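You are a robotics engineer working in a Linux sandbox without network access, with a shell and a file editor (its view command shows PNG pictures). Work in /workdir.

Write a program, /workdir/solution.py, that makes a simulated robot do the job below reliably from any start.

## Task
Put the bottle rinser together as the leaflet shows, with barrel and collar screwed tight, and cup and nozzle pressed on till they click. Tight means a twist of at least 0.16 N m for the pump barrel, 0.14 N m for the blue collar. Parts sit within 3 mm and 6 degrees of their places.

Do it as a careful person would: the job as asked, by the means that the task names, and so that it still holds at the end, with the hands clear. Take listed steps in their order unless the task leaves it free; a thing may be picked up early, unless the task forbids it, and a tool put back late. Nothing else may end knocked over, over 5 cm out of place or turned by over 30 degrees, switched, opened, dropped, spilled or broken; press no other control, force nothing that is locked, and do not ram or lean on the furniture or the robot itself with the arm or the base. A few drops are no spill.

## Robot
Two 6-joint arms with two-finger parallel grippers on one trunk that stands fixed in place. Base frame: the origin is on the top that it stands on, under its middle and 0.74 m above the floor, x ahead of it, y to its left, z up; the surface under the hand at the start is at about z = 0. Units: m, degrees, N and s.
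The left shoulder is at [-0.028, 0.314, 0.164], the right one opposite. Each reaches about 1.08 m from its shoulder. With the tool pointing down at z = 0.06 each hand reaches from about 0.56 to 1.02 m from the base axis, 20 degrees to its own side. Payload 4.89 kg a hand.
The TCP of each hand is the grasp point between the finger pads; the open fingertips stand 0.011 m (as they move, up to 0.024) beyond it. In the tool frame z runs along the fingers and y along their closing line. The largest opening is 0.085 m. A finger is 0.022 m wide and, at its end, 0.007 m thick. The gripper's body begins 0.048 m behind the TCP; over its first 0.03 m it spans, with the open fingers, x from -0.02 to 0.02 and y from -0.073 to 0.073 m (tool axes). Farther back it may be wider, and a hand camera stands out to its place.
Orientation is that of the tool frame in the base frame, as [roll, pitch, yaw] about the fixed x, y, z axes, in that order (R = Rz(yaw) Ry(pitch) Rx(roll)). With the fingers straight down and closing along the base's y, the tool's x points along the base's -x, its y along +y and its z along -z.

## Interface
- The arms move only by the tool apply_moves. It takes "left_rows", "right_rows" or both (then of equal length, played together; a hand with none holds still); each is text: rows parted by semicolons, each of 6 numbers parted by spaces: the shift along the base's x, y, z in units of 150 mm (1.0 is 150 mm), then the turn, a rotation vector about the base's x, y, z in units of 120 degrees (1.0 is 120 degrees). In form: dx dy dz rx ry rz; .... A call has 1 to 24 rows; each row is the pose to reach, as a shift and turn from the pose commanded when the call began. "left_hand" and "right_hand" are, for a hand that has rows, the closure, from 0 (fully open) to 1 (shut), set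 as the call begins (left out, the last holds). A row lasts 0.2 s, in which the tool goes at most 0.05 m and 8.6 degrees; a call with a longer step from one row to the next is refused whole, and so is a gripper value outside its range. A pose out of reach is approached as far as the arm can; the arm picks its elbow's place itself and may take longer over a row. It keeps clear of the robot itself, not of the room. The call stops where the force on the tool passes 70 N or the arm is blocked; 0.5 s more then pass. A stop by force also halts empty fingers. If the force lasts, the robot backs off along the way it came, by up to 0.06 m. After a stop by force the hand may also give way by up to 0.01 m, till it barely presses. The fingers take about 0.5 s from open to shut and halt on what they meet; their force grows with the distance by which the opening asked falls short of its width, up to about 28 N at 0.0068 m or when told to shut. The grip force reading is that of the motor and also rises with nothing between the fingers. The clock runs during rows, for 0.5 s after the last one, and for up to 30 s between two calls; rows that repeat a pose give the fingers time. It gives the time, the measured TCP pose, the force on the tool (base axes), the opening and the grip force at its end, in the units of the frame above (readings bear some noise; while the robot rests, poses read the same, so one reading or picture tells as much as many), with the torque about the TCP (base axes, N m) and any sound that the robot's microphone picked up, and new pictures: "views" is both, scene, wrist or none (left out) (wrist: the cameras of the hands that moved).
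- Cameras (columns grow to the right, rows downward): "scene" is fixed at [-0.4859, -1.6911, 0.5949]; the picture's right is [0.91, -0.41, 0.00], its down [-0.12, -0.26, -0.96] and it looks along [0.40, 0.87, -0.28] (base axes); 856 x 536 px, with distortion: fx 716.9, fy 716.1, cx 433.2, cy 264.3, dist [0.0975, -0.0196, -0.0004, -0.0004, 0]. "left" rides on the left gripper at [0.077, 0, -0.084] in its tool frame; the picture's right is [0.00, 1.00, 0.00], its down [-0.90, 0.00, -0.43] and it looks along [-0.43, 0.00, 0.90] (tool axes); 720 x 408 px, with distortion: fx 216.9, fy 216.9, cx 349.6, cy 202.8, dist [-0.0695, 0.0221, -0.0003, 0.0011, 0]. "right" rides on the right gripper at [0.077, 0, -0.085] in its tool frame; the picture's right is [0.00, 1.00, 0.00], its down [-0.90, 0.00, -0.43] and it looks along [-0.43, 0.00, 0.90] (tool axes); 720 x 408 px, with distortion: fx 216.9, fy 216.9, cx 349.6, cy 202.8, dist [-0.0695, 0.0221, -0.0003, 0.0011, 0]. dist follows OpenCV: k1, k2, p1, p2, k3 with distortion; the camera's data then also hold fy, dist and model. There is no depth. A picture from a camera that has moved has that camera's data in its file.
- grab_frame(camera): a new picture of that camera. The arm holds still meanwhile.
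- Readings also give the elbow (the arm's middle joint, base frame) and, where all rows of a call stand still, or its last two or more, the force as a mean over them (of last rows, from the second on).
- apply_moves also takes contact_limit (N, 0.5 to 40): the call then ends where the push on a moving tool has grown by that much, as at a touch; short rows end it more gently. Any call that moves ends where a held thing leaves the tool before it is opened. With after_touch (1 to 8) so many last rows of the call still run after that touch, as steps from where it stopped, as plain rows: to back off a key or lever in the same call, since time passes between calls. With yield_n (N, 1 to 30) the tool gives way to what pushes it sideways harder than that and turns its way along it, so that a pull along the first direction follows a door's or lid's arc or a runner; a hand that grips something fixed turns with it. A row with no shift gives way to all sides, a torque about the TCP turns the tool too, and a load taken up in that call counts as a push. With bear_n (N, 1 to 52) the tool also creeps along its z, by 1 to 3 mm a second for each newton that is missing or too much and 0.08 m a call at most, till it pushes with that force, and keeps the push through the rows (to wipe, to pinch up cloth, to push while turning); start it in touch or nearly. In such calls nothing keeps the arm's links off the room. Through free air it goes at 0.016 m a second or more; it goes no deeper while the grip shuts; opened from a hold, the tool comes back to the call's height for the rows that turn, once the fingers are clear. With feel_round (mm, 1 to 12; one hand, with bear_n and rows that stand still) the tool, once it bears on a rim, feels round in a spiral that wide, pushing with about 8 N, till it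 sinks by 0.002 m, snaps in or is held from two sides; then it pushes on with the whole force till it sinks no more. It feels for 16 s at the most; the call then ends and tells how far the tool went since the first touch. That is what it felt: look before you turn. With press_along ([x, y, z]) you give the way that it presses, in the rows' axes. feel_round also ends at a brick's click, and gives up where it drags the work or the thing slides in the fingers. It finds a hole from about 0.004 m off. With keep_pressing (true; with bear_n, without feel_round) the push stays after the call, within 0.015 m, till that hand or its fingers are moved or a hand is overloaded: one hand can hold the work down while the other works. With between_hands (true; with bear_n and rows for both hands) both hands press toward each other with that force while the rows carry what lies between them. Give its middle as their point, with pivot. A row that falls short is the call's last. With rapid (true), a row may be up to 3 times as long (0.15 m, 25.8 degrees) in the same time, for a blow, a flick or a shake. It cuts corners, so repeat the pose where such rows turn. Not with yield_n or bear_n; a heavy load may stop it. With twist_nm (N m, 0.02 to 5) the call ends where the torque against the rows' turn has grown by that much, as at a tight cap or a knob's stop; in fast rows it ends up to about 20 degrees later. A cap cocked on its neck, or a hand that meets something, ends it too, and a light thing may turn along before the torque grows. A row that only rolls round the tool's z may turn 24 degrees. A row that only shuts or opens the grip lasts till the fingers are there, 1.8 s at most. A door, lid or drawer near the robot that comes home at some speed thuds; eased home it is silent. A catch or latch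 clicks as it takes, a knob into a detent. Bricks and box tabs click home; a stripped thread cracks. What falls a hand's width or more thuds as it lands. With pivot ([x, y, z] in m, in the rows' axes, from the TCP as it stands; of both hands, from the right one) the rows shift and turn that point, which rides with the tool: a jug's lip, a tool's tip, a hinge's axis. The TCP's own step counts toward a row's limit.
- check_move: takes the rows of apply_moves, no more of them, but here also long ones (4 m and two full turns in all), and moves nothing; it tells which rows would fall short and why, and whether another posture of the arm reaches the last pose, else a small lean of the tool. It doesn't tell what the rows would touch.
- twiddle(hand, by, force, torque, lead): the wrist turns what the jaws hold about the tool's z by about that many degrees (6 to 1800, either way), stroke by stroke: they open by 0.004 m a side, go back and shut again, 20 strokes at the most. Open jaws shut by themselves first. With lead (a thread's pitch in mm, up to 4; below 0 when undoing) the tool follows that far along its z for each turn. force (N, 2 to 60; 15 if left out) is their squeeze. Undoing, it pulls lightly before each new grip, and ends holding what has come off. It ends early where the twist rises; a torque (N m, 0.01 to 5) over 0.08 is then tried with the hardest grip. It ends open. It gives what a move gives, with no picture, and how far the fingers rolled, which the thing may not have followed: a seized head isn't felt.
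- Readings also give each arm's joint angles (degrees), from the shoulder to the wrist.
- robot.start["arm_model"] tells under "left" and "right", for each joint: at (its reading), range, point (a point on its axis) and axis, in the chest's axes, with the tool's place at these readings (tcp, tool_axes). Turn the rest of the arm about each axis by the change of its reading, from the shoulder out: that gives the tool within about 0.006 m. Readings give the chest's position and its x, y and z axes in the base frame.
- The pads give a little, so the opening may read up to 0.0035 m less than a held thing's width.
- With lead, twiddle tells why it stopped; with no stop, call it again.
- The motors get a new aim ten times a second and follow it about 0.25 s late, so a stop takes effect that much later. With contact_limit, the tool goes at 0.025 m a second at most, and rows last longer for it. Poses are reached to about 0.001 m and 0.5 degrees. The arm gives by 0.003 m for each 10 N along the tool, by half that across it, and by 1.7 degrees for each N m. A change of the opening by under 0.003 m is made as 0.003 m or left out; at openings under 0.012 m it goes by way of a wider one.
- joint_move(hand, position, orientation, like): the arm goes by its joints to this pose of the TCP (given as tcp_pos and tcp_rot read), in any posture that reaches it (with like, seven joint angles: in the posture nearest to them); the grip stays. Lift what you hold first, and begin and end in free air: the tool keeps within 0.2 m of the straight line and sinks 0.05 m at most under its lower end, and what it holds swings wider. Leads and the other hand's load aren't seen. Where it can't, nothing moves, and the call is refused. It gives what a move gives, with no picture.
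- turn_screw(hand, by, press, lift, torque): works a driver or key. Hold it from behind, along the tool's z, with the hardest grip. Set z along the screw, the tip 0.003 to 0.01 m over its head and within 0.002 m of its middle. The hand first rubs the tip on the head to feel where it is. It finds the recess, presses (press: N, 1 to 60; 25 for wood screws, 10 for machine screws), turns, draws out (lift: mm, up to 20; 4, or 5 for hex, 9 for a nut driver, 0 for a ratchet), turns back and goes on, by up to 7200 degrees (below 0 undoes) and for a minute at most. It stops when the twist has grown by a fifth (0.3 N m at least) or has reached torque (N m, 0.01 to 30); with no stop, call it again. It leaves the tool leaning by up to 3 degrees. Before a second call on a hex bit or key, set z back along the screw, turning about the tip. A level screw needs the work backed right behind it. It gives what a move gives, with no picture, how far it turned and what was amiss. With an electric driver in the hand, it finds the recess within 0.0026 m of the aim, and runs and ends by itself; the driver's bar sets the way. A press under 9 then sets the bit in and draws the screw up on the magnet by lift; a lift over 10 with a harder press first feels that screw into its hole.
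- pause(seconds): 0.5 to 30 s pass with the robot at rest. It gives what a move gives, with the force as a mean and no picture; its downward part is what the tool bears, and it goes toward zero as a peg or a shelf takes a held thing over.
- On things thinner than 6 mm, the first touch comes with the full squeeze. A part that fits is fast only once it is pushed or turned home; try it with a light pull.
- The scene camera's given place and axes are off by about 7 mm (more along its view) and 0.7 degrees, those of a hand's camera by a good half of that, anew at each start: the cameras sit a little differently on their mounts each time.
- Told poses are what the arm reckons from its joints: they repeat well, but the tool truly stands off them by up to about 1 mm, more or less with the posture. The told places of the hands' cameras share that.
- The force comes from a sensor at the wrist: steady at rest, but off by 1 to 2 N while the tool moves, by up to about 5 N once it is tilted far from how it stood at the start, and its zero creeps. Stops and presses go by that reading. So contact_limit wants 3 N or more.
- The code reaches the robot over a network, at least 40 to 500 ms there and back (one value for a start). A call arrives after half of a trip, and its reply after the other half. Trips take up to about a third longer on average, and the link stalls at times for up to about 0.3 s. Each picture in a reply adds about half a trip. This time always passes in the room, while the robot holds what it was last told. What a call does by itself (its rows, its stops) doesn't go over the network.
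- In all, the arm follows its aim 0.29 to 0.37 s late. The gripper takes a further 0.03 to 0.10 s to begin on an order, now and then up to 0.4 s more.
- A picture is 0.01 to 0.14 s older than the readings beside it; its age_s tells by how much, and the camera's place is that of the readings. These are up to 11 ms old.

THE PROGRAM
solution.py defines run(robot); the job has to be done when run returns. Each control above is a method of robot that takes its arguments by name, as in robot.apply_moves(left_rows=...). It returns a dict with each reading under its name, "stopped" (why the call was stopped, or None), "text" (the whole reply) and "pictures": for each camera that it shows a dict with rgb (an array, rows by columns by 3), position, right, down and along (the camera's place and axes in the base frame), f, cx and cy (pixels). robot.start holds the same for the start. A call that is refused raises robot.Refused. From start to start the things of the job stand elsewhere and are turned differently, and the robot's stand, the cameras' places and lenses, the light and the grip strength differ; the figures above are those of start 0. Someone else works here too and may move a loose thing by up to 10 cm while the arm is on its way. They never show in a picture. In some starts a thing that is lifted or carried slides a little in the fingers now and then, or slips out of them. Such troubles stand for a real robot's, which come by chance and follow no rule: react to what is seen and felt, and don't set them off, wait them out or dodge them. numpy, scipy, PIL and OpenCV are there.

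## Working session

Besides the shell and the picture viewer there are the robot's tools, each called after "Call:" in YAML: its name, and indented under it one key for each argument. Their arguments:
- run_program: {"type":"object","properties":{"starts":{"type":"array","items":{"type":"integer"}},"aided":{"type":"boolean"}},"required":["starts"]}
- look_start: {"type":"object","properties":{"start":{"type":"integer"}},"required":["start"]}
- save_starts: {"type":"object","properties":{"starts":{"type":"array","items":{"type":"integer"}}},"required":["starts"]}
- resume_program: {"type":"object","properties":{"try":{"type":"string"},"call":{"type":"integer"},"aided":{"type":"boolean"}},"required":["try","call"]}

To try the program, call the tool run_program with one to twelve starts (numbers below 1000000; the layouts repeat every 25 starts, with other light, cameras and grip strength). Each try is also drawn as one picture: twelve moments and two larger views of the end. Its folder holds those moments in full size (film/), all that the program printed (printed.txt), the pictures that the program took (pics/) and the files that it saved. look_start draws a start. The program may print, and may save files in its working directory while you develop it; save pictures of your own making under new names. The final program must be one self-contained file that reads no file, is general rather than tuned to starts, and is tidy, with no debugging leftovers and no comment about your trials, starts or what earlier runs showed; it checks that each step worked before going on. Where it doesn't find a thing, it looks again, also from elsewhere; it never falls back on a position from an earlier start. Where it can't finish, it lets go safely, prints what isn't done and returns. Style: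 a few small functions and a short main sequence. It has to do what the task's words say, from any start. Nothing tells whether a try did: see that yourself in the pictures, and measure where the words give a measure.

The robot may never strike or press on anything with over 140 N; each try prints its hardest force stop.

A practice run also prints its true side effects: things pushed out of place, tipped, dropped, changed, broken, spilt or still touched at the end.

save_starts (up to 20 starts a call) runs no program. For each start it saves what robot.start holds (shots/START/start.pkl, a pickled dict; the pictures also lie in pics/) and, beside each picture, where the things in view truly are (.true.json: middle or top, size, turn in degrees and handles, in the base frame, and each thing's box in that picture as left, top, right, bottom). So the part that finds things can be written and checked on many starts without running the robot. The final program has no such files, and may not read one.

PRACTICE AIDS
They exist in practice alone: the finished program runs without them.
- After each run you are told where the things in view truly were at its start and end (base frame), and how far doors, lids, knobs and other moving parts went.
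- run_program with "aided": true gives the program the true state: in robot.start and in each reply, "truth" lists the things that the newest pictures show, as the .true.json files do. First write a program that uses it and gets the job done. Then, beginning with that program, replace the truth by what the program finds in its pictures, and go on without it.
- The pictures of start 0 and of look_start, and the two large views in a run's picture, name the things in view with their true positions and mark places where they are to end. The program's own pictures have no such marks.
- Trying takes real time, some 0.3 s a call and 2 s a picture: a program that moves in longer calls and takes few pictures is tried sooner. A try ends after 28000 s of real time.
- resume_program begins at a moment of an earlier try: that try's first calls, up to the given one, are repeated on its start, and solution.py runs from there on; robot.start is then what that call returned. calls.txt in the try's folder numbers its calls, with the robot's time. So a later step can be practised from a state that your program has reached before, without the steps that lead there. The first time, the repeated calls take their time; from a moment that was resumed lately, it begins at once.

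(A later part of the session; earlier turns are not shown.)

```bash
cd /workdir && cat dev/s1_*.py dev/s2_*.py dev/s3_*.py
```

```text
"""Puts the bottle rinser together with two arms and their hand cameras."""
import re
from dataclasses import dataclass, replace
from functools import cached_property, partial
from itertools import islice, product

import cv2
import numpy as np
from scipy.ndimage import maximum_filter
from scipy.spatial.distance import cdist
from scipy.spatial.transform import Rotation

MM = 0.001
X, Y, Z = np.eye(3)
HANDS = ("left", "right")


class Trouble(Exception):
    """A step did not work."""


class NoWay(Trouble):
    """An arm cannot get to a place; it has not moved."""


# ---------------------------------------------------------------- poses (4 x 4 matrices)

def frame(at=(0, 0, 0), turn=(0, 0, 0)):
    """The pose at a place, turned by a rotation vector in degrees."""
    pose = np.eye(4)
    pose[:3, :3] = Rotation.from_rotvec(np.radians(turn)).as_matrix()
    pose[:3, 3] = at
    return pose


def frame_along(at, axis, side=None):
    """The pose whose z runs along `axis` and whose y is as near to `side` as can be."""
    z = unit(axis)
    if side is None:
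        side = Y if abs(z[1]) < 0.9 else X
    x = unit(np.cross(side, z))
    pose = frame(at)
    pose[:3, :3] = np.column_stack([x, np.cross(z, x), z])
    return pose


def inverse(pose):
    return np.linalg.inv(pose)


def place(pose, points):
    return np.asarray(points) @ pose[:3, :3].T + pose[:3, 3]


def unit(vectors):
    return vectors / (np.linalg.norm(vectors, axis=-1, keepdims=True) + 1e-12)


def turn_between(start, end):
    """The rotation vector, in degrees, that turns one pose into another."""
    return Rotation.from_matrix(end[:3, :3] @ start[:3, :3].T).as_rotvec(degrees=True)


def distance(a, b):
    return np.linalg.norm(a[:3, 3] - b[:3, 3])


def lean(a, b=np.eye(4)):
    """The angle in degrees between the z axes of two poses."""
    return np.degrees(np.arccos(np.clip(a[:3, 2] @ b[:3, 2], -1, 1)))


def heading(degrees):
    angles = np.radians(degrees)
    return np.stack([np.cos(angles), np.sin(angles), 0 * angles], axis=-1)


def shifted(pose, by):
    return frame(by) @ pose


def backed(pose, by):
    """A tool pose drawn back along its own axis."""
    return pose @ frame(-by * Z)


def spun(pose, about, degrees):
    """A pose turned anticlockwise about the upright line through a point."""
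    return frame(about, degrees * Z) @ shifted(pose, -about)


# ---------------------------------------------------------------- the things on the table

class Part:
    """A solid of revolution about its own z axis, which points up once it is assembled.

    `profile` runs anticlockwise through (radius, height) in mm; `tilts` are the leans at which it can rest;
    `waists` are the (radius, height) at which it can be gripped, the first being the one to fit it by.
    """

    def __init__(self, name, colour, profile, tilts=(0,), waists=((0, 0),)):
        self.name, self.colour, self.tilts = name, colour, tilts
        self.profile, self.waists = np.array(profile) * MM, np.array(waists) * MM
        self.radius, self.height = self.profile.max(axis=0)
        self.middle, self.span = self.height / 2 * Z, np.hypot(self.radius, self.height / 2)
        reach = min(self.radius, self.height / 2)
        self.balls = np.array([[0, 0, z, self.radius] for z in np.linspace(reach, self.height - reach, 5)])
        sides = np.roll(self.profile, -1, axis=0) - self.profile
        off_axis = 2 * self.profile[:, 0] + sides[:, 0] > 0
        self.corners, self.sides = self.profile[off_axis], sides[off_axis]
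        self.normals = unit(self.sides[:, ::-1] * (1, -1))

    def resting(self, at, tilt=0, bearing=0):
        """Its pose with its middle over a point of the table and its top leaning toward a bearing."""
        pose = frame(turn=bearing * Z) @ frame(turn=tilt * Y)
        pose[:2, 3] = at[:2] - place(pose, self.middle)[:2]
        pose[2, 3] = -self.lowest(pose)
        return pose

    def lowest(self, pose):
        return pose[2, 3] - (self.profile @ (np.hypot(*pose[:2, 2]), -pose[2, 2])).max()

    def from_sides(self, points):
        """Where points (..., 1 or sides, 3) lie from each side's corner, and how far they are from that side."""
        off = np.stack([np.hypot(points[..., 0], points[..., 1]), points[..., 2]], -1) - self.corners
        share = np.clip((off * self.sides).sum(-1) / (self.sides ** 2).sum(-1), 0, 1)
        return off, np.linalg.norm(off - share[..., None] * self.sides, axis=-1)

    def gap(self, points):
        """Signed distance of points, given in its own frame, from its surface."""
        off, gaps = self.from_sides(points[..., None, :])
        crosses = (off[..., 1] < 0) != (off[..., 1] < self.sides[:, 1])
        crosses &= (off * self.normals).sum(-1) * self.sides[:, 1] < 0
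        return np.where(crosses.sum(-1) % 2, -1, 1) * gaps.min(-1)

    def hit(self, eye, rays):
        """How far each ray from the eye goes till it meets the surface; inf where it misses."""
        rise, flare = self.sides[:, 1], self.sides[:, 0]
        level, slope = self.corners[:, 0] * rise + (eye[2] - self.corners[:, 1]) * flare, rays[:, 2:] * flare
        a = rise ** 2 * (rays[:, :2] ** 2).sum(1, keepdims=True) - slope ** 2 + 1e-18
        b = rise ** 2 * (rays[:, :2] @ eye[:2])[:, None] - level * slope
        c = rise ** 2 * (eye[:2] @ eye[:2]) - level ** 2
        root = np.sqrt(np.maximum(b * b - a * c, 0))
        lengths = np.stack([(-b - root) / a, (-b + root) / a])
        _, gaps = self.from_sides(eye + lengths[..., None] * rays[:, None])
        return np.where((gaps < 1e-5) & (lengths > 0), lengths, np.inf).min(axis=(0, 2))

    def edges(self, eye):
        """Points, with their tangents, of the outlines and sharp rims that are seen from the eye."""
        points, tangents = [], []
        toward, aside = np.arctan2(eye[1], eye[0]), np.hypot(eye[0], eye[1])
        for k, ((radius, z), side, normal) in enumerate(zip(self.corners, self.sides, self.normals)):
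            angles = np.linspace(0, 360, int(np.clip(radius / 0.0005, 10, 72)), endpoint=False)
            ring = heading(angles)
            both = self.normals[[k - 1, k]]
            facing = np.outer(ring @ eye - radius, both[:, 0]) + (eye[2] - z) * both[:, 1] > 0
            keep = (facing.any(1) if both[0] @ both[1] < 0.5 else facing[:, 0] != facing[:, 1]) & (radius > 0)
            points.append(radius * ring[keep] + z * Z)
            tangents.append(heading(angles[keep] + 90))
            grazing = radius * normal[0] - (eye[2] - z) * normal[1]
            if abs(grazing) < abs(normal[0] * aside):
                count = int(np.linalg.norm(side) / 0.003) + 1
                along = (radius, z) + np.outer((np.arange(count) + 0.5) / count, side)
                for out in heading(np.degrees(toward + np.arccos(grazing / normal[0] / aside) * np.array([1, -1]))):
                    points.append(along @ (out, Z))
                    tangents.append(np.tile(unit(side @ (out, Z)), (count, 1)))
        points, tangents = np.vstack(points), np.vstack(tangents)
        seen = self.hit(eye, unit(points - eye)) > np.linalg.norm(points - eye, axis=1) - 1.5 * MM
        return points[seen], tangents[seen]

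    def bearings(self, tilt):
        return range(0, 360, 15) if tilt % 180 else [0]

    @cached_property
    def cloud(self):
        """Points scattered through it and the air close around it."""
        margin = 6 * MM + self.radius / 6
        points = self.middle + np.random.default_rng(0).uniform(-1, 1, (20000, 3)) * (self.span + margin)
        return points[(self.gap(points) < margin) & (points[:, 2] > -margin)][:200]


class Tent(Part):
    """The leaflet: a board that leans back along its own x, on a prop."""
    FACES = np.array([(-0.866, 0, 0.5), (0.989, 0, 0.149), -Z, Y, -Y])
    OFFSETS = np.array([0.0663, 0.1152, 0, 0.21, 0.21])

    def gap(self, points):
        beyond = points @ self.FACES.T - self.OFFSETS
        side_view = np.maximum.reduce([*np.moveaxis(beyond[..., :2], -1, 0), points[..., 2] - self.height,
                                       -0.0765 - points[..., 0]])
        across = beyond[..., 3:].max(-1)
        return np.where(np.minimum(side_view, across) > 0, np.hypot(side_view, across), np.maximum(side_view, across))

    def hit(self, eye, rays):
        slopes = rays @ self.FACES.T + 1e-12
        lengths = (self.OFFSETS - self.FACES @ eye) / slopes
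        enters, leaves = np.where(slopes < 0, lengths, 0).max(1), np.where(slopes > 0, lengths, np.inf).min(1)
        return np.where((enters < leaves) & (enters > 0), enters, np.inf)

    def edges(self, eye):
        run, end, slant = np.linspace(-0.9, 0.9, 20), np.ones(20), np.array([0.0765, 0, 0.1325])
        points = np.outer(np.r_[run, run, end, -end], 0.21 * Y) + np.outer(np.r_[end, -end, run, run], slant)
        return self.middle + points, np.repeat([Y, Y, unit(slant), unit(slant)], 20, axis=0)

    def bearings(self, tilt):
        return range(-24, 25, 8)


BASIN = Part("basin", "red", [(0, 0), (80, 0), (97.9, 52), (90.6, 52), (76.4, 4.4), (22.7, 4.4), (22.7, 20.5),
                              (18.6, 20.5), (18.6, 4.4), (0, 4.4)])
BARREL = Part("barrel", "white", [(0, 0.3), (16.7, 0.3), (17.2, 3), (17.2, 83.5), (15.7, 85), (14, 85), (14, 6), (0, 6)],
              (90, 0, 180), [(17, 62), (17, 25)])
BALL = Part("ball", "green", [(8 * np.sin(a), 8 - 8 * np.cos(a)) for a in np.linspace(0, np.pi, 13)], (0,), [(8, 8)])
SPRING = Part("spring", "steel", [(0, 0), (12.5, 0), (12.5, 59), (0, 59)], (0, 90), [(12, 55), (12, 18)])
PLUNGER = Part("plunger", "white", [(0, 0), (11.1, 0), (12.5, 2), (12.5, 13.8), (5.9, 13.8), (5.9, 55), (4.9, 55),
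                                    (4.9, 69), (3.5, 69), (3.5, 80), (2.3, 82), (0, 82)], (0, 98), [(6, 45), (12.5, 8)])
COLLAR = Part("collar", "blue", [(17.5, 0), (22.8, 0), (22.8, 20), (6.2, 20), (6.2, 14), (17.5, 14)], (0, 90, 180), [(22.7, 23)])
CUP = Part("cup", "red", [(5, 0), (14.2, 0), (14.2, 14), (25.9, 27), (25.9, 36), (22.5, 36), (22.5, 29), (10, 14), (5, 14)],
           (0, 67, 180), [(25, 31), (14.2, 7)])
NOZZLE = Part("nozzle", "yellow", [(4, 0), (9.3, 0), (9.3, 13), (6.9, 13), (6.9, 42), (3.8, 52), (0, 52), (0, 13), (4, 13)],
              (94.2, 0), [(7, 38), (9.3, 7)])
DISH = Part("dish", "shiny", [(0, 0), (20, 0), (24, 7), (22, 7), (19, 1.5), (0, 1.5)])
LEAFLET = Tent("leaflet", "paper", [(0, 0), (240, 0), (240, 265), (0, 265)])
LOOSE = (BARREL, BALL, SPRING, PLUNGER, COLLAR, CUP, NOZZLE)
THINGS = (LEAFLET, BASIN, CUP, COLLAR, NOZZLE, BALL, BARREL, PLUNGER, SPRING, DISH)  # plainest to see first


# ---------------------------------------------------------------- the robot's shape and joints

SHOULDER = np.array([0.06, -0.42, 0.164])  # of the right arm; the left one is its mirror image
UPPER_ARM, FOREARM, WRIST_AHEAD, WRIST_ASIDE, HAND = 0.425, 0.392, 0.1, 0.134, 0.242
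JOINT_LOW = np.array([-167, -90, 12, -62, 15, -172])
JOINT_HIGH = np.array([167, 108, 161, 268, 165, 172])
POINTING_DOWN = frame(turn=(0, 180, 0))
MIRROR = {"left": np.diag([1.0, -1, 1, 1]), "right": np.eye(4)}
OPEN = 0.085


def other(hand):
    return "left" if hand == "right" else "right"


def chain(start, end, radius):
    """Spheres (x, y, z, radius) that fill a rod."""
    count = int(np.ceil(np.linalg.norm(np.subtract(end, start)) / (0.75 * radius))) + 1
    return np.column_stack([np.linspace(start, end, count), np.full(count, radius)])


POLE = np.vstack([chain((0, 0, 0.012), (0, 0, 0.03), 0.052), chain((-0.085, 0, 0.08), (0.055, 0, 0.08), 0.034),
                  chain((0.005, 0, 0.09), (-0.17, 0, 0.8), 0.028), chain((-0.17, 0, 0.88), (-0.2, 0, 1.05), 0.1)])
LINKS = [np.vstack([chain((0, 0, -0.15), (0, 0, -0.13), 0.079), chain((0, 0, -0.09), (0, 0, 0.012), 0.067)]),
         np.vstack([chain((0, 0.07, 0), (0, 0.15, 0), 0.067), chain((0, 0.138, 0.05), (0, 0.138, 0.37), 0.054)]),
         np.vstack([chain((0, 0.02, 0), (0, 0.15, 0), 0.067), chain((0, 0.007, 0.06), (0, 0.007, 0.35), 0.045)]),
         np.vstack([chain((0, -0.01, 0), (0, 0.09, 0), 0.045), chain((-0.018, 0.134, 0), (0.06, 0.134, 0), 0.045)]),
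         chain((0, 0, 0.018), (0, 0, -0.1), 0.045)]


def fingertip(width):
    """How far the fingertips stand beyond the TCP at this opening."""
    return np.sqrt(0.057 ** 2 - (width / 2 - 0.005) ** 2) - 0.032


def hand_balls(width):
    """Spheres that fill the gripper and its camera, in the tool frame."""
    y, tip = width / 2, fingertip(width)
    pin, knuckle = (0, y + 0.024, tip - 0.052), (0, 0.058, -0.063 - 0.28 * width)
    pad = [[x, y + 0.0037, tip - back, 0.0037] for x in (-0.0075, 0, 0.0075) for back in np.arange(0.0035, 0.04, 0.007)]
    finger = np.vstack([pad, [[0, y + 0.011, tip - 0.035, 0.0115], [0, y + 0.013, tip - 0.048, 0.015]],
                        np.column_stack([np.linspace(pin, knuckle, 4), np.full(4, 0.013)]),
                        [[0, y / 2 + 0.014, -0.062, 0.02], [0, 0.043, -0.08, 0.016]]])
    body = [[0, 0, -0.115, 0.043], [0, 0, -0.092, 0.04], [-0.04, 0, -0.085, 0.027], [-0.04, 0, -0.11, 0.027],
            [0.053, 0, -0.108, 0.015], [0.081, 0, -0.095, 0.021]]
    return np.vstack([finger, finger * (1, -1, 1, 1), body])


def link_frames(hand, joints):
    """Poses (n, 6, 4, 4) of the five links and the tool for n rows of joint angles."""
    joints = np.atleast_2d(joints)
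    steps = [(SHOULDER, Z, joints[:, 0]), ((0, 0, 0), Y, joints[:, 1]), ((0, 0, UPPER_ARM), Y, joints[:, 2]),
             ((0, 0, FOREARM), Y, -joints[:, 3]), ((WRIST_AHEAD, WRIST_ASIDE, 0), X, 90 - joints[:, 4]),
             ((0, 0, -HAND), Z, -joints[:, 5])]
    pose, frames = MIRROR[hand], []
    for offset, axis, angles in steps:
        step = np.tile(frame(offset), (len(joints), 1, 1))
        step[:, :3, :3] = Rotation.from_rotvec(np.radians(angles)[:, None] * axis).as_matrix()
        pose = pose @ step
        frames.append(pose)
    frames[-1] = pose @ POINTING_DOWN @ MIRROR[hand]
    return np.stack(frames, axis=1)


def joints_for(hand, poses):
    """Joint angles (n, 6) that give n tool poses; a row is NaN where the pose is out of reach."""
    poses = MIRROR[hand] @ np.reshape(poses, (-1, 4, 4)) @ MIRROR[hand]
    wrist = poses[:, :3, 3] - HAND * poses[:, :3, 2] - SHOULDER
    ahead = np.sqrt(np.maximum(wrist[:, 0] ** 2 + wrist[:, 1] ** 2 - WRIST_ASIDE ** 2, 1e-9))
    swing = (np.arctan2(wrist[:, 1], wrist[:, 0]) - np.arctan2(WRIST_ASIDE, ahead) + np.pi) % (2 * np.pi) - np.pi
    rest = Rotation.from_rotvec(-swing[:, None] * Z).as_matrix() @ poses[:, :3, :3] @ POINTING_DOWN[:3, :3]
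    pitch, roll = np.arctan2(rest[:, 0, 2], rest[:, 2, 2]), -np.arcsin(np.clip(rest[:, 1, 2], -1, 1))
    out, up = ahead - WRIST_AHEAD * np.cos(pitch), wrist[:, 2] + WRIST_AHEAD * np.sin(pitch)
    elbow = np.arccos(np.clip((out ** 2 + up ** 2 - UPPER_ARM ** 2 - FOREARM ** 2) / (2 * UPPER_ARM * FOREARM), -1, 1))
    lift = np.arctan2(out, up) - np.arctan2(FOREARM * np.sin(elbow), UPPER_ARM + FOREARM * np.cos(elbow))
    joints = np.degrees(np.column_stack([swing, lift, elbow, lift + elbow - pitch, np.pi / 2 - roll,
                                         -np.arctan2(rest[:, 1, 0], rest[:, 1, 1])]))
    joints[(ahead < 0.08) | (joints < JOINT_LOW).any(1) | (joints > JOINT_HIGH).any(1)] = np.nan
    return joints


def arm_balls(hand, joints, carried):
    """Centres (n, m, 3), radii (m) and link numbers (m) of the spheres that fill an arm and what it carries."""
    frames, groups = link_frames(hand, joints), LINKS + [carried]
    centres = [balls[:, :3] @ frames[:, k, :3, :3].transpose(0, 2, 1) + frames[:, k, None, :3, 3]
               for k, balls in enumerate(groups)]
    links = np.repeat(np.arange(6), [len(balls) for balls in groups])
    return np.concatenate(centres, axis=1), np.vstack(groups)[:, 3], links
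```

```bash
cd /workdir && cat dev/s4_*.py
```

```text
# ---------------------------------------------------------------- moving without touching anything

ROOM_LOW, ROOM_HIGH = np.array([-0.42, -0.9, -1]), np.array([0.8, 0.9, 1.1])
FREE_BEHIND_LEAFLET = 0.21  # it stands near the table's far edge, and the room ends soon after that
GUARD = 0.029  # the robot refuses to come nearer to itself
LEFT_END, RIGHT_END, NEIGHBOUR_TOP = 0.68, -0.75, 0.32  # beyond these stand things on other tables
SWEEP = np.radians([0.85, 0.85, 0.6, 0.3, 0.27, 0.11])  # metres that a degree of each joint moves the hand
PARKED = np.array([[swing, -15, 55, 40, 90, 0] for swing in (-45, -90, -135, -165, 0, 45)], float)


def camera_pose(shot):
    return frame_along(shot["position"], shot["along"], shot["down"])


class Rig:
    """The robot, its newest readings, and what is known of the things around it."""

    def __init__(self, robot):
        self.robot, self.reading = robot, robot.start
        self.things, self.last_seen, self.held, self.fitted = {}, {}, {}, []
        self.told_mounts = {hand: inverse(self.tool(hand)) @ camera_pose(robot.start["pictures"][hand]) for hand in HANDS}
        self.mounts = dict(self.told_mounts)
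        self.chance, self.setbacks, self.clicked = np.random.default_rng(0), 0, False

    def whim(self):
        """A random number to add to the merit of a choice, so that a step that went wrong is tried in another way."""
        return self.setbacks * self.chance.normal()

    def tool(self, hand):
        pose = frame(self.reading[f"{hand}_tcp_pos"])
        pose[:3, :3] = Rotation.from_euler("xyz", self.reading[f"{hand}_tcp_rot"], degrees=True).as_matrix()
        return pose

    def joints(self, hand):
        return np.delete(self.reading[f"{hand}_joint angles"], 2)

    def width(self, hand):
        return min(self.reading[f"{hand}_width"], OPEN)

    def carried(self, hand):
        """Spheres, in the tool frame, of a hand and what it holds."""
        balls = hand_balls(self.width(hand))
        if hand not in self.held:
            return balls
        grip = self.held[hand]
        return np.vstack([balls, np.column_stack([place(grip.in_hand, grip.part.balls[:, :3]), grip.part.balls[:, 3]])])

    def body(self, hand, joints=None):
        """Spheres (x, y, z, radius) of an arm, in the base frame."""
        joints = self.joints(hand) if joints is None else joints
        centres, radii, _ = arm_balls(hand, joints, hand_balls(self.width(hand)))
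        return np.column_stack([centres[0], radii])

    def foot(self, hand):
        return self.body(hand)[:len(LINKS[0])]


def ball_gaps(centres, radii, balls):
    """The gap between each of the spheres (n, m) and the nearest of some others."""
    gaps = cdist(centres.reshape(-1, 3), balls[:, :3]) - balls[:, 3]
    return gaps.min(axis=1).reshape(centres.shape[:2]) - radii


def room_gaps(rig, centres, radii, skip, floor):
    """The gap between each sphere and the table, the room, the leaflet and the things."""
    gaps = np.minimum(centres - ROOM_LOW, ROOM_HIGH - centres).min(-1)
    x, y, z = np.moveaxis(centres, -1, 0)
    gaps = np.minimum(gaps, np.maximum(np.minimum(LEFT_END - y, y - RIGHT_END), z - NEIGHBOUR_TOP))
    if LEAFLET in rig.things:
        gaps = np.minimum(gaps, rig.things[LEAFLET][0, 3] + FREE_BEHIND_LEAFLET - x)
    else:
        gaps = np.minimum.reduce([gaps, np.maximum(0.25 + z / 2 - x, z - LEAFLET.height), 0.42 + FREE_BEHIND_LEAFLET - x])
    for part, pose in rig.things.items():
        local = place(inverse(pose), centres)
        near = np.linalg.norm(local - part.middle, axis=-1) < part.span + radii + 0.04
        if part not in skip and near.any():
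            gaps[near] = np.minimum(gaps[near], part.gap(local[near]))
    return np.minimum(gaps - radii, floor * (z - radii) + 0.02 * (radii < 0.005))


def clearance(rig, hand, joints, carried, skip=(), floor=1.0, fellow=None):
    """For each row of joints, the least gap between the arm and anything else; -1 where out of reach.

    The gap to the table counts `floor` times; of the other arm only the foot counts unless `fellow` is given.
    """
    joints = np.atleast_2d(joints)
    if fellow is None:
        fellow = rig.foot(other(hand))
    robot = np.vstack([POLE, fellow + (0, 0, 0, GUARD)])
    least = np.full(len(joints), -1.0)
    valid = np.flatnonzero(~np.isnan(joints).any(axis=1))
    for rows in np.array_split(valid, len(valid) // 100 + 1) if len(valid) else ():
        centres, radii, links = arm_balls(hand, joints[rows], carried)
        moving = links > 0
        gaps = np.minimum(room_gaps(rig, centres[:, moving], radii[moving], skip, floor),
                          ball_gaps(centres[:, moving], radii[moving], robot)).min(axis=1)
        for link, first in ((0, 2), (1, 3), (2, 5)):
            a, b = links == link, links >= first
            apart = np.linalg.norm(centres[:, a, None] - centres[:, None, b], axis=-1)
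            gaps = np.minimum(gaps, (apart - radii[a, None] - radii[b]).min(axis=(1, 2)) - GUARD)
        least[rows] = gaps
    return least


def room_along(rig, hand, courses, width, skip=()):
    """For each course of tool poses (n, k, 4, 4), the least gap along it; -1 where the arm can't follow it."""
    joints = joints_for(hand, courses).reshape(len(courses), -1, 6)
    joints[~(np.ptp(joints, axis=1) < 60).all(axis=1)] = np.nan
    return clearance(rig, hand, joints.reshape(-1, 6), hand_balls(width), skip).reshape(joints.shape[:2]).min(axis=1)


def stride(a, b):
    return np.linalg.norm((a - b) * SWEEP, axis=-1)


def explore(start, goal, free, chance):
    """Joint waypoints from start to goal, found by growing two random trees toward each other."""
    trees = [[[start]], [[goal]]]
    for turn in range(700):
        target, ways = chance.uniform(JOINT_LOW, JOINT_HIGH), {}
        for side, reach in ((turn % 2, 0.25), (1 - turn % 2, np.inf)):
            way = trees[side][np.argmin(stride(np.array([way[-1] for way in trees[side]]), target))]
            target = way[-1] + (target - way[-1]) * min(1, reach / (stride(way[-1], target) + 1e-9))
            if not free(way[-1], target):
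                break
            ways[side] = way + [target]
            trees[side].append(ways[side])
        else:
            return ways[0] + ways[1][-2::-1]
    return None


def shorten(way, free):
    """The way without the waypoints that it does not need."""
    way = [joints for a, b in zip(way, way[1:]) for joints in np.linspace(a, b, 4)[:-1]] + [way[-1]]
    kept, at = [way[0]], 0
    while at < len(way) - 1:
        at = next(to for to in range(len(way) - 1, at, -1) if to == at + 1 or free(way[at], way[to]))
        kept.append(way[at])
    return kept


def route(rig, hand, goal):
    """Joint waypoints to the goal that keep well off everything, and more so the farther from their ends."""
    ends = np.array([rig.joints(hand), goal])
    gaps = partial(clearance, rig, hand, carried=rig.carried(hand), floor=0.27, fellow=rig.body(other(hand)))
    at_ends = gaps(ends)
    for margin in (0.025, 0.012, 0.005):
        def free(a, b):
            joints = np.linspace(a, b, int(stride(a, b) / 0.015) + 2)
            eased = at_ends - 2 * MM + 3 * margin * stride(joints[:, None], ends)
            reachable = np.isfinite(joints_for(hand, link_frames(hand, joints[1:])[:, -1])).all()
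            return reachable and (gaps(joints) >= np.minimum(margin, eased.min(axis=1))).all()

        for rise in (0, 0.05, 0.1, 0.2, 0.3):
            over = joints_for(hand, shifted(link_frames(hand, ends)[:, -1], rise * Z))
            way = [ends[0], *over, goal] if rise else list(ends)
            if not np.isnan(way).any() and all(map(free, way, way[1:])):
                return way
        way = explore(*ends, free, rig.chance)
        if way:
            return shorten(way, free)
    raise NoWay(f"the {hand} arm finds no free way")


def play(rig, hand, poses, **options):
    """Moves the tool through the poses, one a row; returns why it was stopped, or None."""
    for first in range(0, len(poses), 24):
        now = rig.tool(hand)
        rows = [np.r_[(pose - now)[:3, 3] / 0.15, turn_between(now, pose) / 120] for pose in poses[first:first + 24]]
        text = "; ".join(" ".join(f"{value:.6f}" for value in row) for row in rows)
        rig.reading = rig.robot.apply_moves(**{f"{hand}_rows": text}, **options)
        rig.clicked |= bool(re.search(r"heard:.*(snap|click)", rig.reading["text"]))
        if hand in rig.held and rig.width(hand) < 3 * MM:
            raise Trouble(f"the {rig.held[hand].part.name} is not in the fingers")
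        if rig.reading["stopped"]:
            break
    return rig.reading["stopped"]


def line(start, end, step=0.01):
    """Poses along a straight move, without its start."""
    turn = turn_between(start, end)
    count = int(max(distance(start, end) / step, np.linalg.norm(turn) / 6)) + 1
    poses = np.array([frame(turn=turn * share) @ start for share in np.arange(1, count + 1) / count])
    poses[:, :3, 3] = np.linspace(start[:3, 3], end[:3, 3], count + 1)[1:]
    return poses


def glide(rig, hand, end, step=0.02, **options):
    """Moves the tool straight to a pose and lets it settle; returns why it was stopped, or None."""
    return play(rig, hand, [*line(rig.tool(hand), end, step), end], **options)


def rows_along(hand, a, b):
    """Tool poses, no farther apart than a row may be, from one set of joint angles to another."""
    joints = np.linspace(a, b, 60)
    poses = link_frames(hand, joints)[:, -1]
    cost = [max(distance(p, q) / 0.04, np.linalg.norm(turn_between(p, q)) / 7.5, np.abs(b - a).max() / 59 / 9)
            for p, q in zip(poses, poses[1:])]
    spent = np.cumsum([0, *cost])
    shares = np.interp(np.linspace(0, spent[-1], int(spent[-1]) + 2)[1:], spent, np.linspace(0, 1, 60))
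    return link_frames(hand, a + shares[:, None] * (b - a))[:, -1]


def travel(rig, hand, goal):
    """Takes an arm through free air to the goal's joint angles."""
    if np.isnan(goal).any():
        raise NoWay(f"the {hand} arm cannot reach that far")
    if stride(rig.joints(hand), goal) < 0.003:
        return
    way, poses = route(rig, hand, goal), []
    for a, b in zip(way, way[1:]):
        poses += list(rows_along(hand, a, b))
        poses.append(poses[-1])
    stopped = play(rig, hand, poses)
    if stopped or stride(rig.joints(hand), goal) > 0.03:
        raise Trouble(f"the {hand} arm did not arrive: {stopped}")


def make_room(rig, hand, joints):
    """Parks the other arm where it is out of the way of a posture, if need be after drawing this one back."""
    idle = other(hand)
    centres, radii, _ = arm_balls(hand, joints, hand_balls(OPEN))
    apart = np.array([ball_gaps(centres, radii, rig.body(idle, park)[len(LINKS[0]):]).min() for park in PARKED])
    score = np.minimum(apart, np.where(PARKED[:, 0] < 0, 0.1, 0.06)) - 0.005 * stride(PARKED, rig.joints(idle))
    score[clearance(rig, idle, PARKED, rig.carried(idle)) < 0.01] -= 1
    try:
        travel(rig, idle, PARKED[np.argmax(score)])
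    except NoWay:
        travel(rig, hand, PARKED[0])
        travel(rig, idle, PARKED[np.argmax(score)])


def go(rig, hand, pose):
    """Takes the tool to a pose, after getting the other arm out of the way."""
    joints = joints_for(hand, pose)[0]
    if not np.isnan(joints).any():
        make_room(rig, hand, joints)
    travel(rig, hand, joints)


def set_width(rig, hand, width):
    play(rig, hand, [rig.tool(hand)], **{f"{hand}_hand": float(np.clip(1 - width / OPEN, 0, 1))})
```

```bash
cd /workdir && cat dev/s5_*.py
```

```text
# ---------------------------------------------------------------- pictures, and fitting shapes to them

class View:
    """What a hand camera sees, with its arm as it stands or at other joint angles."""

    def __init__(self, rig, hand, joints=None):
        shot = rig.robot.start["pictures"][hand]
        self.rig, self.hand = rig, hand
        self.tool = rig.tool(hand) if joints is None else link_frames(hand, joints)[0, -1]
        self.lens = np.array([[shot["f"], 0, shot["cx"]], [0, shot["fy"], shot["cy"]], [0, 0, 1]])
        self.warp, self.size = np.array(shot["dist"], float), np.array(shot["rgb"].shape[1::-1])
        self.robot = np.vstack([POLE, rig.body(other(hand)), rig.body(hand, joints)])
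        self.held = [(grip.part, rig.tool(grip.hand) @ grip.in_hand) for grip in rig.held.values()]

    @property
    def camera(self):
        return self.tool @ self.rig.mounts[self.hand]

    def pixels(self, points):
        """Where points, given in the camera's frame, appear."""
        flat = np.clip(points[..., :2] / np.maximum(points[..., 2:], 1e-3), -3, 3)
        k1, k2, p1, p2, k3 = self.warp
        square = (flat ** 2).sum(-1, keepdims=True)
        flat = flat * (1 + square * (k1 + square * (k2 + square * k3)) + 2 * (flat @ (p2, p1))[..., None]) + square * (p2, p1)
        return flat * np.diag(self.lens)[:2] + self.lens[:2, 2]

    def project(self, points):
        return self.pixels(place(inverse(self.camera), points))

    def on_level(self, pixels, z):
        """Where the rays through these pixels reach the height z."""
        flat = cv2.undistortPoints(np.array(pixels, float).reshape(-1, 1, 2), self.lens, self.warp)[:, 0]
        eye, rays = self.camera[:3, 3], unit(np.column_stack([flat, np.ones(len(flat))])) @ self.camera[:3, :3].T
        return eye + rays * (z - eye[2]) / np.minimum(rays[:, 2:], -1e-3)

    def behind_robot(self, points):
        eye, radii = self.camera[:3, 3], self.robot[:, 3]
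        off = self.robot[:, :3] - eye
        along = unit(points - eye) @ off.T
        crossed = (along ** 2 > (off ** 2).sum(axis=1) - radii ** 2) & (along > radii)
        return (crossed & (along < np.linalg.norm(points - eye, axis=1)[:, None])).any(axis=1)

    def behind_things(self, points, but):
        eye = self.camera[:3, 3]
        rays, nearest = unit(points - eye), np.full(len(points), np.inf)
        for thing, pose in [*self.rig.things.items(), *self.held]:
            if thing is not but:
                nearest = np.minimum(nearest, reach_of(thing, pose, eye, rays))
        return nearest < np.linalg.norm(points - eye, axis=1) - MM

    def shows(self, points, but=None):
        """Which points lie within the picture, and not behind the robot or a thing."""
        pixels = self.project(points)
        within = ((pixels > 2) & (pixels < self.size - 3)).all(axis=1)
        return within & ~self.behind_robot(points) & ~self.behind_things(points, but)

    def share_of(self, thing, pose):
        """How much of a thing at this pose is in view."""
        return self.shows(place(pose, thing.cloud[:60]), but=thing).mean()


class Picture(View):
    """The picture that a hand camera has just taken."""

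    def __init__(self, rig, hand, rgb):
        super().__init__(rig, hand)
        self.rgb = cv2.GaussianBlur(rgb.astype(np.float32), (0, 0), 0.6)

    @cached_property
    def ground(self):
        """For every fourth pixel, the point of the table's plane there, and whether the robot leaves it in view."""
        points = self.on_level(np.stack(np.meshgrid(*[np.arange(1.5, size, 4) for size in self.size]), axis=-1), 0)
        return points, ~self.behind_robot(points)

    def evidence(self, thing):
        """How much (0 to 1) each pixel has a thing's colour, and is unlike the table; NaN where something is in the way."""
        points, clear = self.ground
        clear = (clear & ~self.behind_things(points, but=thing)).reshape(-1, self.size[0] // 4)
        on_table = clear & (np.abs(points - (0.25, 0, 0)) < (0.37, 0.5, 0.01)).all(axis=1).reshape(clear.shape)
        colours = colour_images(np.log(self.rgb + 8), on_table)
        own = colours[thing.colour]
        image = np.dstack([own, own if thing is LEAFLET else np.maximum(own, colours["odd"])])
        clear = cv2.resize(cv2.erode(clear.astype(np.uint8), np.ones((3, 3))), tuple(self.size))
        return np.where(clear[..., None], image, np.nan).astype(np.float32)

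    @cached_property
    def coils(self):
        """An image in which the spring's wire melts into one bright patch."""
        grain = cv2.morphologyEx(np.log(self.rgb.mean(axis=2) + 8), cv2.MORPH_GRADIENT, np.ones((3, 3)))
        return 200 * np.sqrt(cv2.morphologyEx(grain, cv2.MORPH_CLOSE, cv2.getStructuringElement(cv2.MORPH_ELLIPSE, (7, 7))))


def blur(image, sigma):
    return cv2.GaussianBlur(image.astype(np.float32), (0, 0), sigma).reshape(image.shape)


def ramp(values, low, high):
    return np.clip((values - low) / (high - low), 0, 1)


def colour_images(logs, on_table):
    """Sorts pixels into colours by how they differ from the bare table around them."""
    small = cv2.resize(logs, on_table.shape[::-1], interpolation=cv2.INTER_AREA)
    grey = on_table & (np.ptp(small, axis=2) < 0.4)
    grey |= not grey.any()
    table = usual = np.percentile(small[grey], 40, axis=0)
    for sigma, tolerance in ((20, 0.3), (10, 0.2), (6, 0.12), (6, 0.1)):
        off = small - table
        weight = (grey * np.exp(-(off.mean(axis=2) ** 2 + 27 * off.var(axis=2)) / tolerance ** 2))[..., None]
        table = table + blur(weight * off, sigma) / (blur(weight, sigma) + 0.02)
    off = logs - cv2.resize(table.astype(np.float32), logs.shape[1::-1])
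    light, redder, yellower = off.mean(axis=2), off[..., 0] - off[..., 1], off[..., 1] - off[..., 2]
    grain = blur(np.abs(blur(light, 0.5) - blur(light, 1.6)), 1.2)
    pale = ramp(np.abs(redder) + np.abs(yellower), 0.24, 0.16) * ramp(blur(light, 2), -0.8, -0.5)
    red = ramp(redder, 0.15, 0.45) * ramp(yellower, 0.6, 0.4)
    steel = ramp(grain / np.median(grain[2::4, 2::4][grey]), 3, 8) * pale
    white = ramp(yellower + 0.12 * np.clip(light, -0.1, 0.6), 0.025, 0.055) * pale
    return {"red": red, "steel": steel, "white": white, "shiny": np.maximum(steel, ramp(light, 0.1, 0.3) * pale),
            "odd": cv2.erode(np.maximum.reduce([ramp(np.abs(redder) + np.abs(yellower), 0.1, 0.2),
                                      ramp(light, 0.1, 0.25), ramp(-light, 0.6, 0.9)]), np.ones((3, 3))),
            "green": ramp(-redder, 0.1, 0.3) * ramp(yellower, 0, 0.1),
            "blue": ramp(-yellower, 0.08, 0.25) * ramp(-redder, 0, 0.1),
            "yellow": ramp(yellower, 0.35, 0.65),
            "paper": np.maximum(ramp((logs - usual).mean(axis=2), 0, 0.4), red)}


def reach_of(thing, pose, eye, rays):
    """How far rays go till they meet a thing at this pose."""
    eye, rays = place(inverse(pose), eye), rays @ pose[:3, :3]
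    near = np.linalg.norm(np.cross(thing.middle - eye, rays), axis=1) < thing.span
    lengths = np.full(len(rays), np.inf)
    lengths[near] = thing.hit(eye, rays[near])
    return lengths


def sample(image, pixels, outside=0.0):
    maps = np.ascontiguousarray(pixels, np.float32).reshape(len(pixels), -1, 2)
    values = cv2.remap(image, maps, None, cv2.INTER_CUBIC, borderValue=(outside,) * 3)
    return values.reshape(*pixels.shape[:-1], -1)


def nearest_edges(image, pixels, normals, reach):
    """For each pixel, how far along its normal the most telling edge lies, and how strong that is (0 to 1)."""
    steps = np.arange(-reach - 1.5, reach + 1.6, 0.5)
    strips = sample(image, pixels[:, None] + steps[:, None] * normals[:, None])
    change = np.linalg.norm(strips[:, 2:] - strips[:, :-2], axis=-1)
    before, peak, after, steps = change[:, :-2], change[:, 1:-1], change[:, 2:], steps[2:-2]
    merit = np.sqrt(peak) * (peak >= np.maximum(before, after)) * np.exp(-(steps / reach) ** 2)
    best = np.arange(len(pixels)), merit.argmax(axis=1)
    offsets = steps[best[1]] + 0.25 * (after - before)[best] / ((2 * peak - before - after)[best] + 1e-6)
    return np.clip(offsets, -reach, reach), np.clip(peak[best] / 12 - 0.25, 0, 1) * (merit[best] > 0)


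def fit(thing, pictures, model, spread, reaches=(5, 4, 3, 2, 1.5, 1.5)):
    """The values, near zero by about `spread`, for which a thing's edges fall on those of the pictures.

    `model(values, picture)` gives the thing's pose in that camera's frame. Also returns the share of
    the edges that found a match.
    """
    spread = np.array(spread, float)
    values, matched = np.zeros(len(spread)), np.zeros(1)
    for reach in reaches:
        slopes, offsets, strengths = [np.zeros((0, len(spread)))], [], []
        for picture in pictures:
            pose = model(values * spread, picture)
            points, tangents = thing.edges(inverse(pose)[:3, 3])
            seen = picture.shows(place(picture.camera @ pose, points), but=thing)
            if seen.sum() < 5:
                continue
            points, tangents = points[seen], tangents[seen]
            pixels = picture.pixels(place(pose, points))
            normals = unit(picture.pixels(place(pose, points + 1e-4 * tangents)) - pixels)[:, ::-1] * (1, -1)
            offset, strength = nearest_edges(picture.coils if thing is SPRING else picture.rgb, pixels, normals, reach)
            nudged = [picture.pixels(place(model((values + nudge) * spread, picture), points))
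                      for nudge in 0.01 * np.eye(len(spread))]
            slopes.append(((np.array(nudged) - pixels) * normals).sum(-1).T / 0.01)
            offsets += list(offset)
            strengths += list(strength)
        if not offsets:
            break
        slopes, offsets, step = np.vstack(slopes), np.array(offsets), np.zeros(len(spread))
        for _ in range(4):
            weights = np.array(strengths) / (1 + (3 * (offsets - slopes @ step) / reach) ** 2)
            step = np.linalg.solve(slopes.T @ (weights[:, None] * slopes) + np.eye(len(spread)),
                                   slopes.T @ (weights * offsets) - values)
        values += step
        matched = np.array(strengths) * (np.abs(offsets - slopes @ step) < 0.8)
    return values * spread, matched.mean()


def seen_mean(values, weights, axis):
    """The weighted mean of the values that aren't NaN, shrunk where their weights come to little."""
    return np.nansum(values * weights, axis) / ((np.isfinite(values) * weights).sum(axis) + 0.15)


def contrast(thing, views, pose, shifts=np.zeros((1, 3))):
    """How far a thing at this pose, and each shift of it, covers its colour and leaves bare table around it."""
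    points, values, covered, weights = place(pose, thing.cloud), [], [], []
    for picture, image in views:
        eye = picture.camera[:3, 3]
        values.append(sample(image, picture.project(shifts[:, None] + points), np.nan))
        covered.append(np.isfinite(reach_of(thing, pose, eye, unit(points - eye))))
        weights.append(0.1 / ((points - eye) ** 2).sum(axis=1) / len(points) * 2)
    values, covered, weights = np.hstack(values), np.hstack(covered), np.hstack(weights)
    return (seen_mean(values[..., 0], weights * covered, 1) + seen_mean(1 - values[..., 1], weights * ~covered, 1) - 1)


def square(count, step):
    """A level grid of points around the origin."""
    xs, ys = np.meshgrid(*[np.arange(-n, n + 1) * step for n in np.broadcast_to(count, 2)], indexing="ij")
    return np.stack([xs, ys, 0 * xs], axis=-1)


def likely_places(thing, views, tilt, around, within):
    """The few places, within some way of a point, where the pictures agree on a patch of a thing's colour."""
    step, middle = np.clip(thing.radius / 4, 0.004, 0.02), place(thing.resting(around, tilt), thing.middle)
    if not np.any(within):
        return [middle]
    places = middle + square(np.ceil(np.divide(within, step)), step)
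    votes = seen_mean(np.array([sample(image, picture.project(places), np.nan) for picture, image in views]), 1, 0)
    votes = 2 * blur(votes[..., 0], thing.span / step / 2.5) - blur(votes[..., 1], thing.span / step * 1.2)
    peaks = (votes == maximum_filter(votes, int(thing.span / step) + 2)) & (votes > 0.05)
    return places[peaks][np.argsort(-votes[peaks])[:4]]


def settled(thing, views, at, tilt):
    """The contrast, place, tilt and bearing of the resting pose near a place that covers a thing's colour best."""
    bearings = np.array(thing.bearings(tilt))
    for step in thing.span * np.array([0.2, 0.1, 0.05, 0.025]):
        shifts = square(2, step).reshape(-1, 3)
        scores = np.array([contrast(thing, views, thing.resting(at, tilt, bearing), shifts) for bearing in bearings])
        turn, k = np.unravel_index(scores.argmax(), scores.shape)
        at, bearing = at + shifts[k], bearings[turn]
        if step < 0.15 * thing.span and len(bearings) > 1:
            bearings = bearing + np.arange(-2, 3) * abs(bearings[1] - bearings[0]) / 2
    return scores.max(), at, tilt, bearing


def fitted_at_rest(thing, pictures, at, tilt, bearing):
    """The resting pose near the given one that fits the pictures' edges, and how well it does."""
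    def pose(values):
        return thing.resting(at[:2] + values[:2], tilt, bearing + values[2])

    values, matched = fit(thing, pictures, lambda v, picture: inverse(picture.camera) @ pose(v), (0.005, 0.005, 8))
    return pose(values), matched


def find(thing, pictures, around=0.3 * X, within=(0.45, 0.66)):
    """The resting pose at which the pictures show a thing best, and its contrast there (0 if they don't)."""
    views, guesses = [(picture, picture.evidence(thing)) for picture in pictures], []
    for tilt in thing.tilts:
        for at in likely_places(thing, views, tilt, around, within):
            showing = [view for view in views if view[0].share_of(thing, thing.resting(at, tilt)) > 0.15]
            guesses += [settled(thing, showing, at, tilt)] if showing else []
    best, top = (0, 0, None), max([guess[0] for guess in guesses], default=0)
    for score, at, tilt, bearing in guesses:
        for flip in (0, 180)[:2 if tilt % 180 else 1] if score > top - 0.15 else ():
            pose, matched = fitted_at_rest(thing, pictures, at, tilt, bearing + flip)
            score = contrast(thing, views, pose)[0]
            best = max(best, (score + 0.4 * matched + 0.05 * (tilt == thing.tilts[0]), score, pose), key=lambda b: b[0])
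    return best[2], best[1]
```

```bash
cd /workdir && cat dev/s6_*.py
```

```text
# ---------------------------------------------------------------- looking for things

LOOKOUT = 0.38  # the height from which the table is surveyed
SURVEY = [(0.4, -0.22, 0), (0.3, -0.05, -90), (0.33, -0.25, -155), (0.4, -0.45, -120)]  # x, y, yaw; mirrored for the left
OUTSKIRTS = [(0.25, -0.65, 90), (-0.25, -0.45, 150), (0.5, -0.1, -60)]
GLIMPSED, CERTAIN = 0.15, 0.45  # contrasts


def middle_of(rig, thing):
    return place(rig.things[thing], thing.middle)


def aimed(target, slant, bearing, roll):
    """The tool pose with the TCP at a target and the hand leaning back toward a bearing."""
    return frame(target, bearing * Z) @ frame(turn=slant * Y) @ POINTING_DOWN @ frame(turn=roll * Z)


def snap(rig, hand):
    play(rig, hand, [rig.tool(hand)], views="wrist")
    return Picture(rig, hand, rig.reading["pictures"][hand]["rgb"])


def look_from(rig, stations):
    """Yields pictures from those of the (hand, tool pose) stations that can be reached."""
    for hand, pose in stations:
        try:
            go(rig, hand, pose)
        except NoWay:
            continue
        yield snap(rig, hand)


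def survey(rig, views):
    poses = [frame((x, y, LOOKOUT), yaw * Z) @ POINTING_DOWN for x, y, yaw in views]
    return list(look_from(rig, [(hand, MIRROR[hand] @ pose @ MIRROR[hand]) for hand in HANDS for pose in poses]))


def viewpoints(rig, hand, target, back, slant, free=0.05):
    """Tool poses, aimed at a target from some way back, that give the camera a view to within `free` of it."""
    poses = np.array([backed(aimed(target, slant, bearing, roll), back)
                      for bearing in range(0, 360, 15) for roll in (range(0, 360, 45) if slant else [0])])
    eye = rig.mounts[hand][:3, 3]
    sight = chain(eye, back * Z + free * unit(eye - back * Z), 0.008)
    gaps = clearance(rig, hand, joints_for(hand, poses), np.vstack([hand_balls(OPEN), sight]))
    return poses[gaps > 0.012]


def calibrate(rig, hand):
    """Works out how a hand's camera sits on its mount, from views of the basin at several rolls."""
    def model(values, picture):
        return inverse(picture.camera @ frame(values[:3], values[3:6])) @ shifted(rig.things[BASIN], (*values[6:], 0))

    for _ in range(3):
        pictures = []
        for order, back in ((1, 0.26), (-1, 0.14)):
            options = (viewpoints(rig, hand, middle_of(rig, BASIN), back, slant, 0.13) for slant in (0, 20, 40, 55))
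            poses = next((poses for poses in options if len(poses) > 9), None)
            if poses is not None:
                rolls = joints_for(hand, poses)[:, 5]
                chosen = [np.argmin(np.abs(rolls - roll)) for roll in np.percentile(rolls, (12, 50, 88))[::order]]
                pictures += look_from(rig, [(hand, pose) for pose in poses[chosen]])
        values, matched = fit(BASIN, pictures, model, [0.004] * 3 + [0.4] * 3 + [0.005] * 2, (9, 7, 5, 4, 3, 2, 1.5, 1.5))
        print('calib', hand, len(pictures), values.round(4), matched)  # DEBUG
        if matched > 0.5:
            rig.mounts[hand] = rig.mounts[hand] @ frame(values[:3], values[3:6])
            rig.things[BASIN] = shifted(rig.things[BASIN], (*values[6:], 0))
            return pictures
        review(rig, BASIN, pictures[-2:])
    raise Trouble(f"the {hand} camera could not be lined up on the basin")


def spot_things(rig, things, pictures):
    """Notes where the pictures show these things; returns those that they don't show."""
    for thing in things:
        pose, score = find(thing, pictures)
        print('spot', thing.name, round(score, 2), None if pose is None else place(pose, thing.middle).round(3))  # DEBUG
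        if score > GLIMPSED:
            rig.things[thing] = pose
    return [thing for thing in things if thing not in rig.things]


def take_stock(rig):
    """Finds the things on the table and lines both cameras up."""
    for hand in HANDS:
        glide(rig, hand, shifted(rig.tool(hand), (LOOKOUT - rig.tool(hand)[2, 3]) * Z), 0.04)
    pictures = survey(rig, SURVEY)
    if BASIN in spot_things(rig, (LEAFLET, BASIN), pictures):
        pictures += survey(rig, OUTSKIRTS)
        if BASIN in spot_things(rig, (LEAFLET, BASIN), pictures):
            raise Trouble("the basin is nowhere to be seen")
    for hand in HANDS:
        pictures += calibrate(rig, hand)
    if set(spot_things(rig, [thing for thing in THINGS if thing is not BASIN], pictures)) & set(LOOSE):
        spot_things(rig, [thing for thing in THINGS if thing not in rig.things], pictures + survey(rig, OUTSKIRTS))


def facing(view, pose):
    """How squarely (0 to 1) a view shows the open end of the barrel at this pose."""
    rim = place(pose, BARREL.height * Z + BARREL.radius * heading(np.arange(0, 360, 60)))
    return view.shows(rim, BARREL).all() * unit(view.camera[:3, 3] - rim.mean(axis=0)) @ pose[:3, 2]


def flipped(pose):
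    return pose @ frame(BARREL.height * Z, 180 * Y)


def right_way_round(pose, before, pictures):
    """The barrel's pose with its axis toward the open end, which shows a bright rim around a shaded inside."""
    picture, shown = max(product(pictures, (pose, flipped(pose))), key=lambda pair: facing(*pair))
    if facing(picture, shown) < 0.65:
        return pose if lean(pose, before) < 90 else flipped(pose)
    rings = np.multiply.outer([3, 6, 9, 11, 15], MM * heading(np.arange(0, 360, 10))) + BARREL.height * Z
    *inside, rim = sample(blur(np.log(picture.rgb.mean(axis=2) + 8), 0.7), picture.project(place(shown, rings)))
    hollow = np.median(rim) - np.percentile(inside, 10) + 4 * np.std(inside)
    print('face', round(facing(picture, shown), 2), round(hollow, 2))  # DEBUG
    return shown if hollow > 0.7 else flipped(shown)


def review(rig, thing, pictures):
    """Looks for a thing around where it was; corrects its pose and says so if it is plainly there."""
    before = rig.things[thing]
    for within in (0, 0.13):
        pose, score = find(thing, pictures, middle_of(rig, thing), within)
        print('review', thing.name, within, round(score, 2), None if pose is None else ((place(pose, thing.middle) - middle_of(rig, thing)) * 1000).round(1), None if pose is None else round(lean(pose)))  # DEBUG
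        if score > CERTAIN:
            rig.things[thing] = right_way_round(pose, before, pictures) if thing is BARREL else pose
            if thing is BASIN:
                rig.things.update({part: seat_of(rig, part) for part in rig.fitted})
            return True
    return False


def review_around(rig, thing, pictures):
    """Reviews a thing and those neighbours that are well in view; forgets the thing's place if it isn't there."""
    for neighbour in THINGS[1:]:
        if neighbour in rig.things and neighbour not in (thing, *rig.fitted):
            near = np.linalg.norm(middle_of(rig, neighbour) - middle_of(rig, thing)) < neighbour.radius + 0.13
            if near and max(picture.share_of(neighbour, rig.things[neighbour]) for picture in pictures) > 0.7:
                review(rig, neighbour, pictures)
    if not review(rig, thing, pictures):
        rig.last_seen[thing] = middle_of(rig, thing)
        del rig.things[thing]
    return thing in rig.things


def look_closely(rig, target, back, slants, worth, free=0.05):
    """A picture, in a list, from the viewpoint on a target whose view is worth most for the least moving."""
    def merit(station):
        hand, joints = station[0], joints_for(*station)[0]
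        return worth(View(rig, hand, joints)) - 0.1 * stride(joints, rig.joints(hand)) + 0.1 * rig.whim()

    stations = [(hand, tool) for hand, slant in product(HANDS, slants)
                for tool in viewpoints(rig, hand, target, back, slant, free)]
    return list(islice(look_from(rig, sorted(stations, key=merit, reverse=True)[:4]), 1))


def look_at_barrel_end(rig):
    """Looks at one end of the lying barrel, to learn which is the open one."""
    def worth(view):
        return 4 * min(max(facing(view, pose), facing(view, flipped(pose))), 0.8)

    pose = rig.things[BARREL]
    pictures = look_closely(rig, middle_of(rig, BARREL), 0.15, (35, 50), worth, free=0.085)
    if pictures:
        rig.things[BARREL] = right_way_round(pose, pose, pictures)


def search(rig, thing):
    """Looks for a lost thing, first where it was last seen and then all over the table."""
    pictures = []
    if thing in rig.last_seen:
        pose = thing.resting(rig.last_seen[thing])
        pictures += look_closely(rig, pose[:3, 3], 0.28, [0], lambda view: view.share_of(thing, pose))
    for views in ([], SURVEY, OUTSKIRTS):
        pictures += survey(rig, views)
        if pictures and not spot_things(rig, [thing], pictures):
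            pose = rig.things[thing]
            closer = look_closely(rig, middle_of(rig, thing), 0.14, (0, 25), lambda view: view.share_of(thing, pose))
            pictures += closer
            if closer and review_around(rig, thing, closer):
                return
            rig.things.pop(thing, None)
    raise Trouble(f"the {thing.name} is nowhere to be seen")
```

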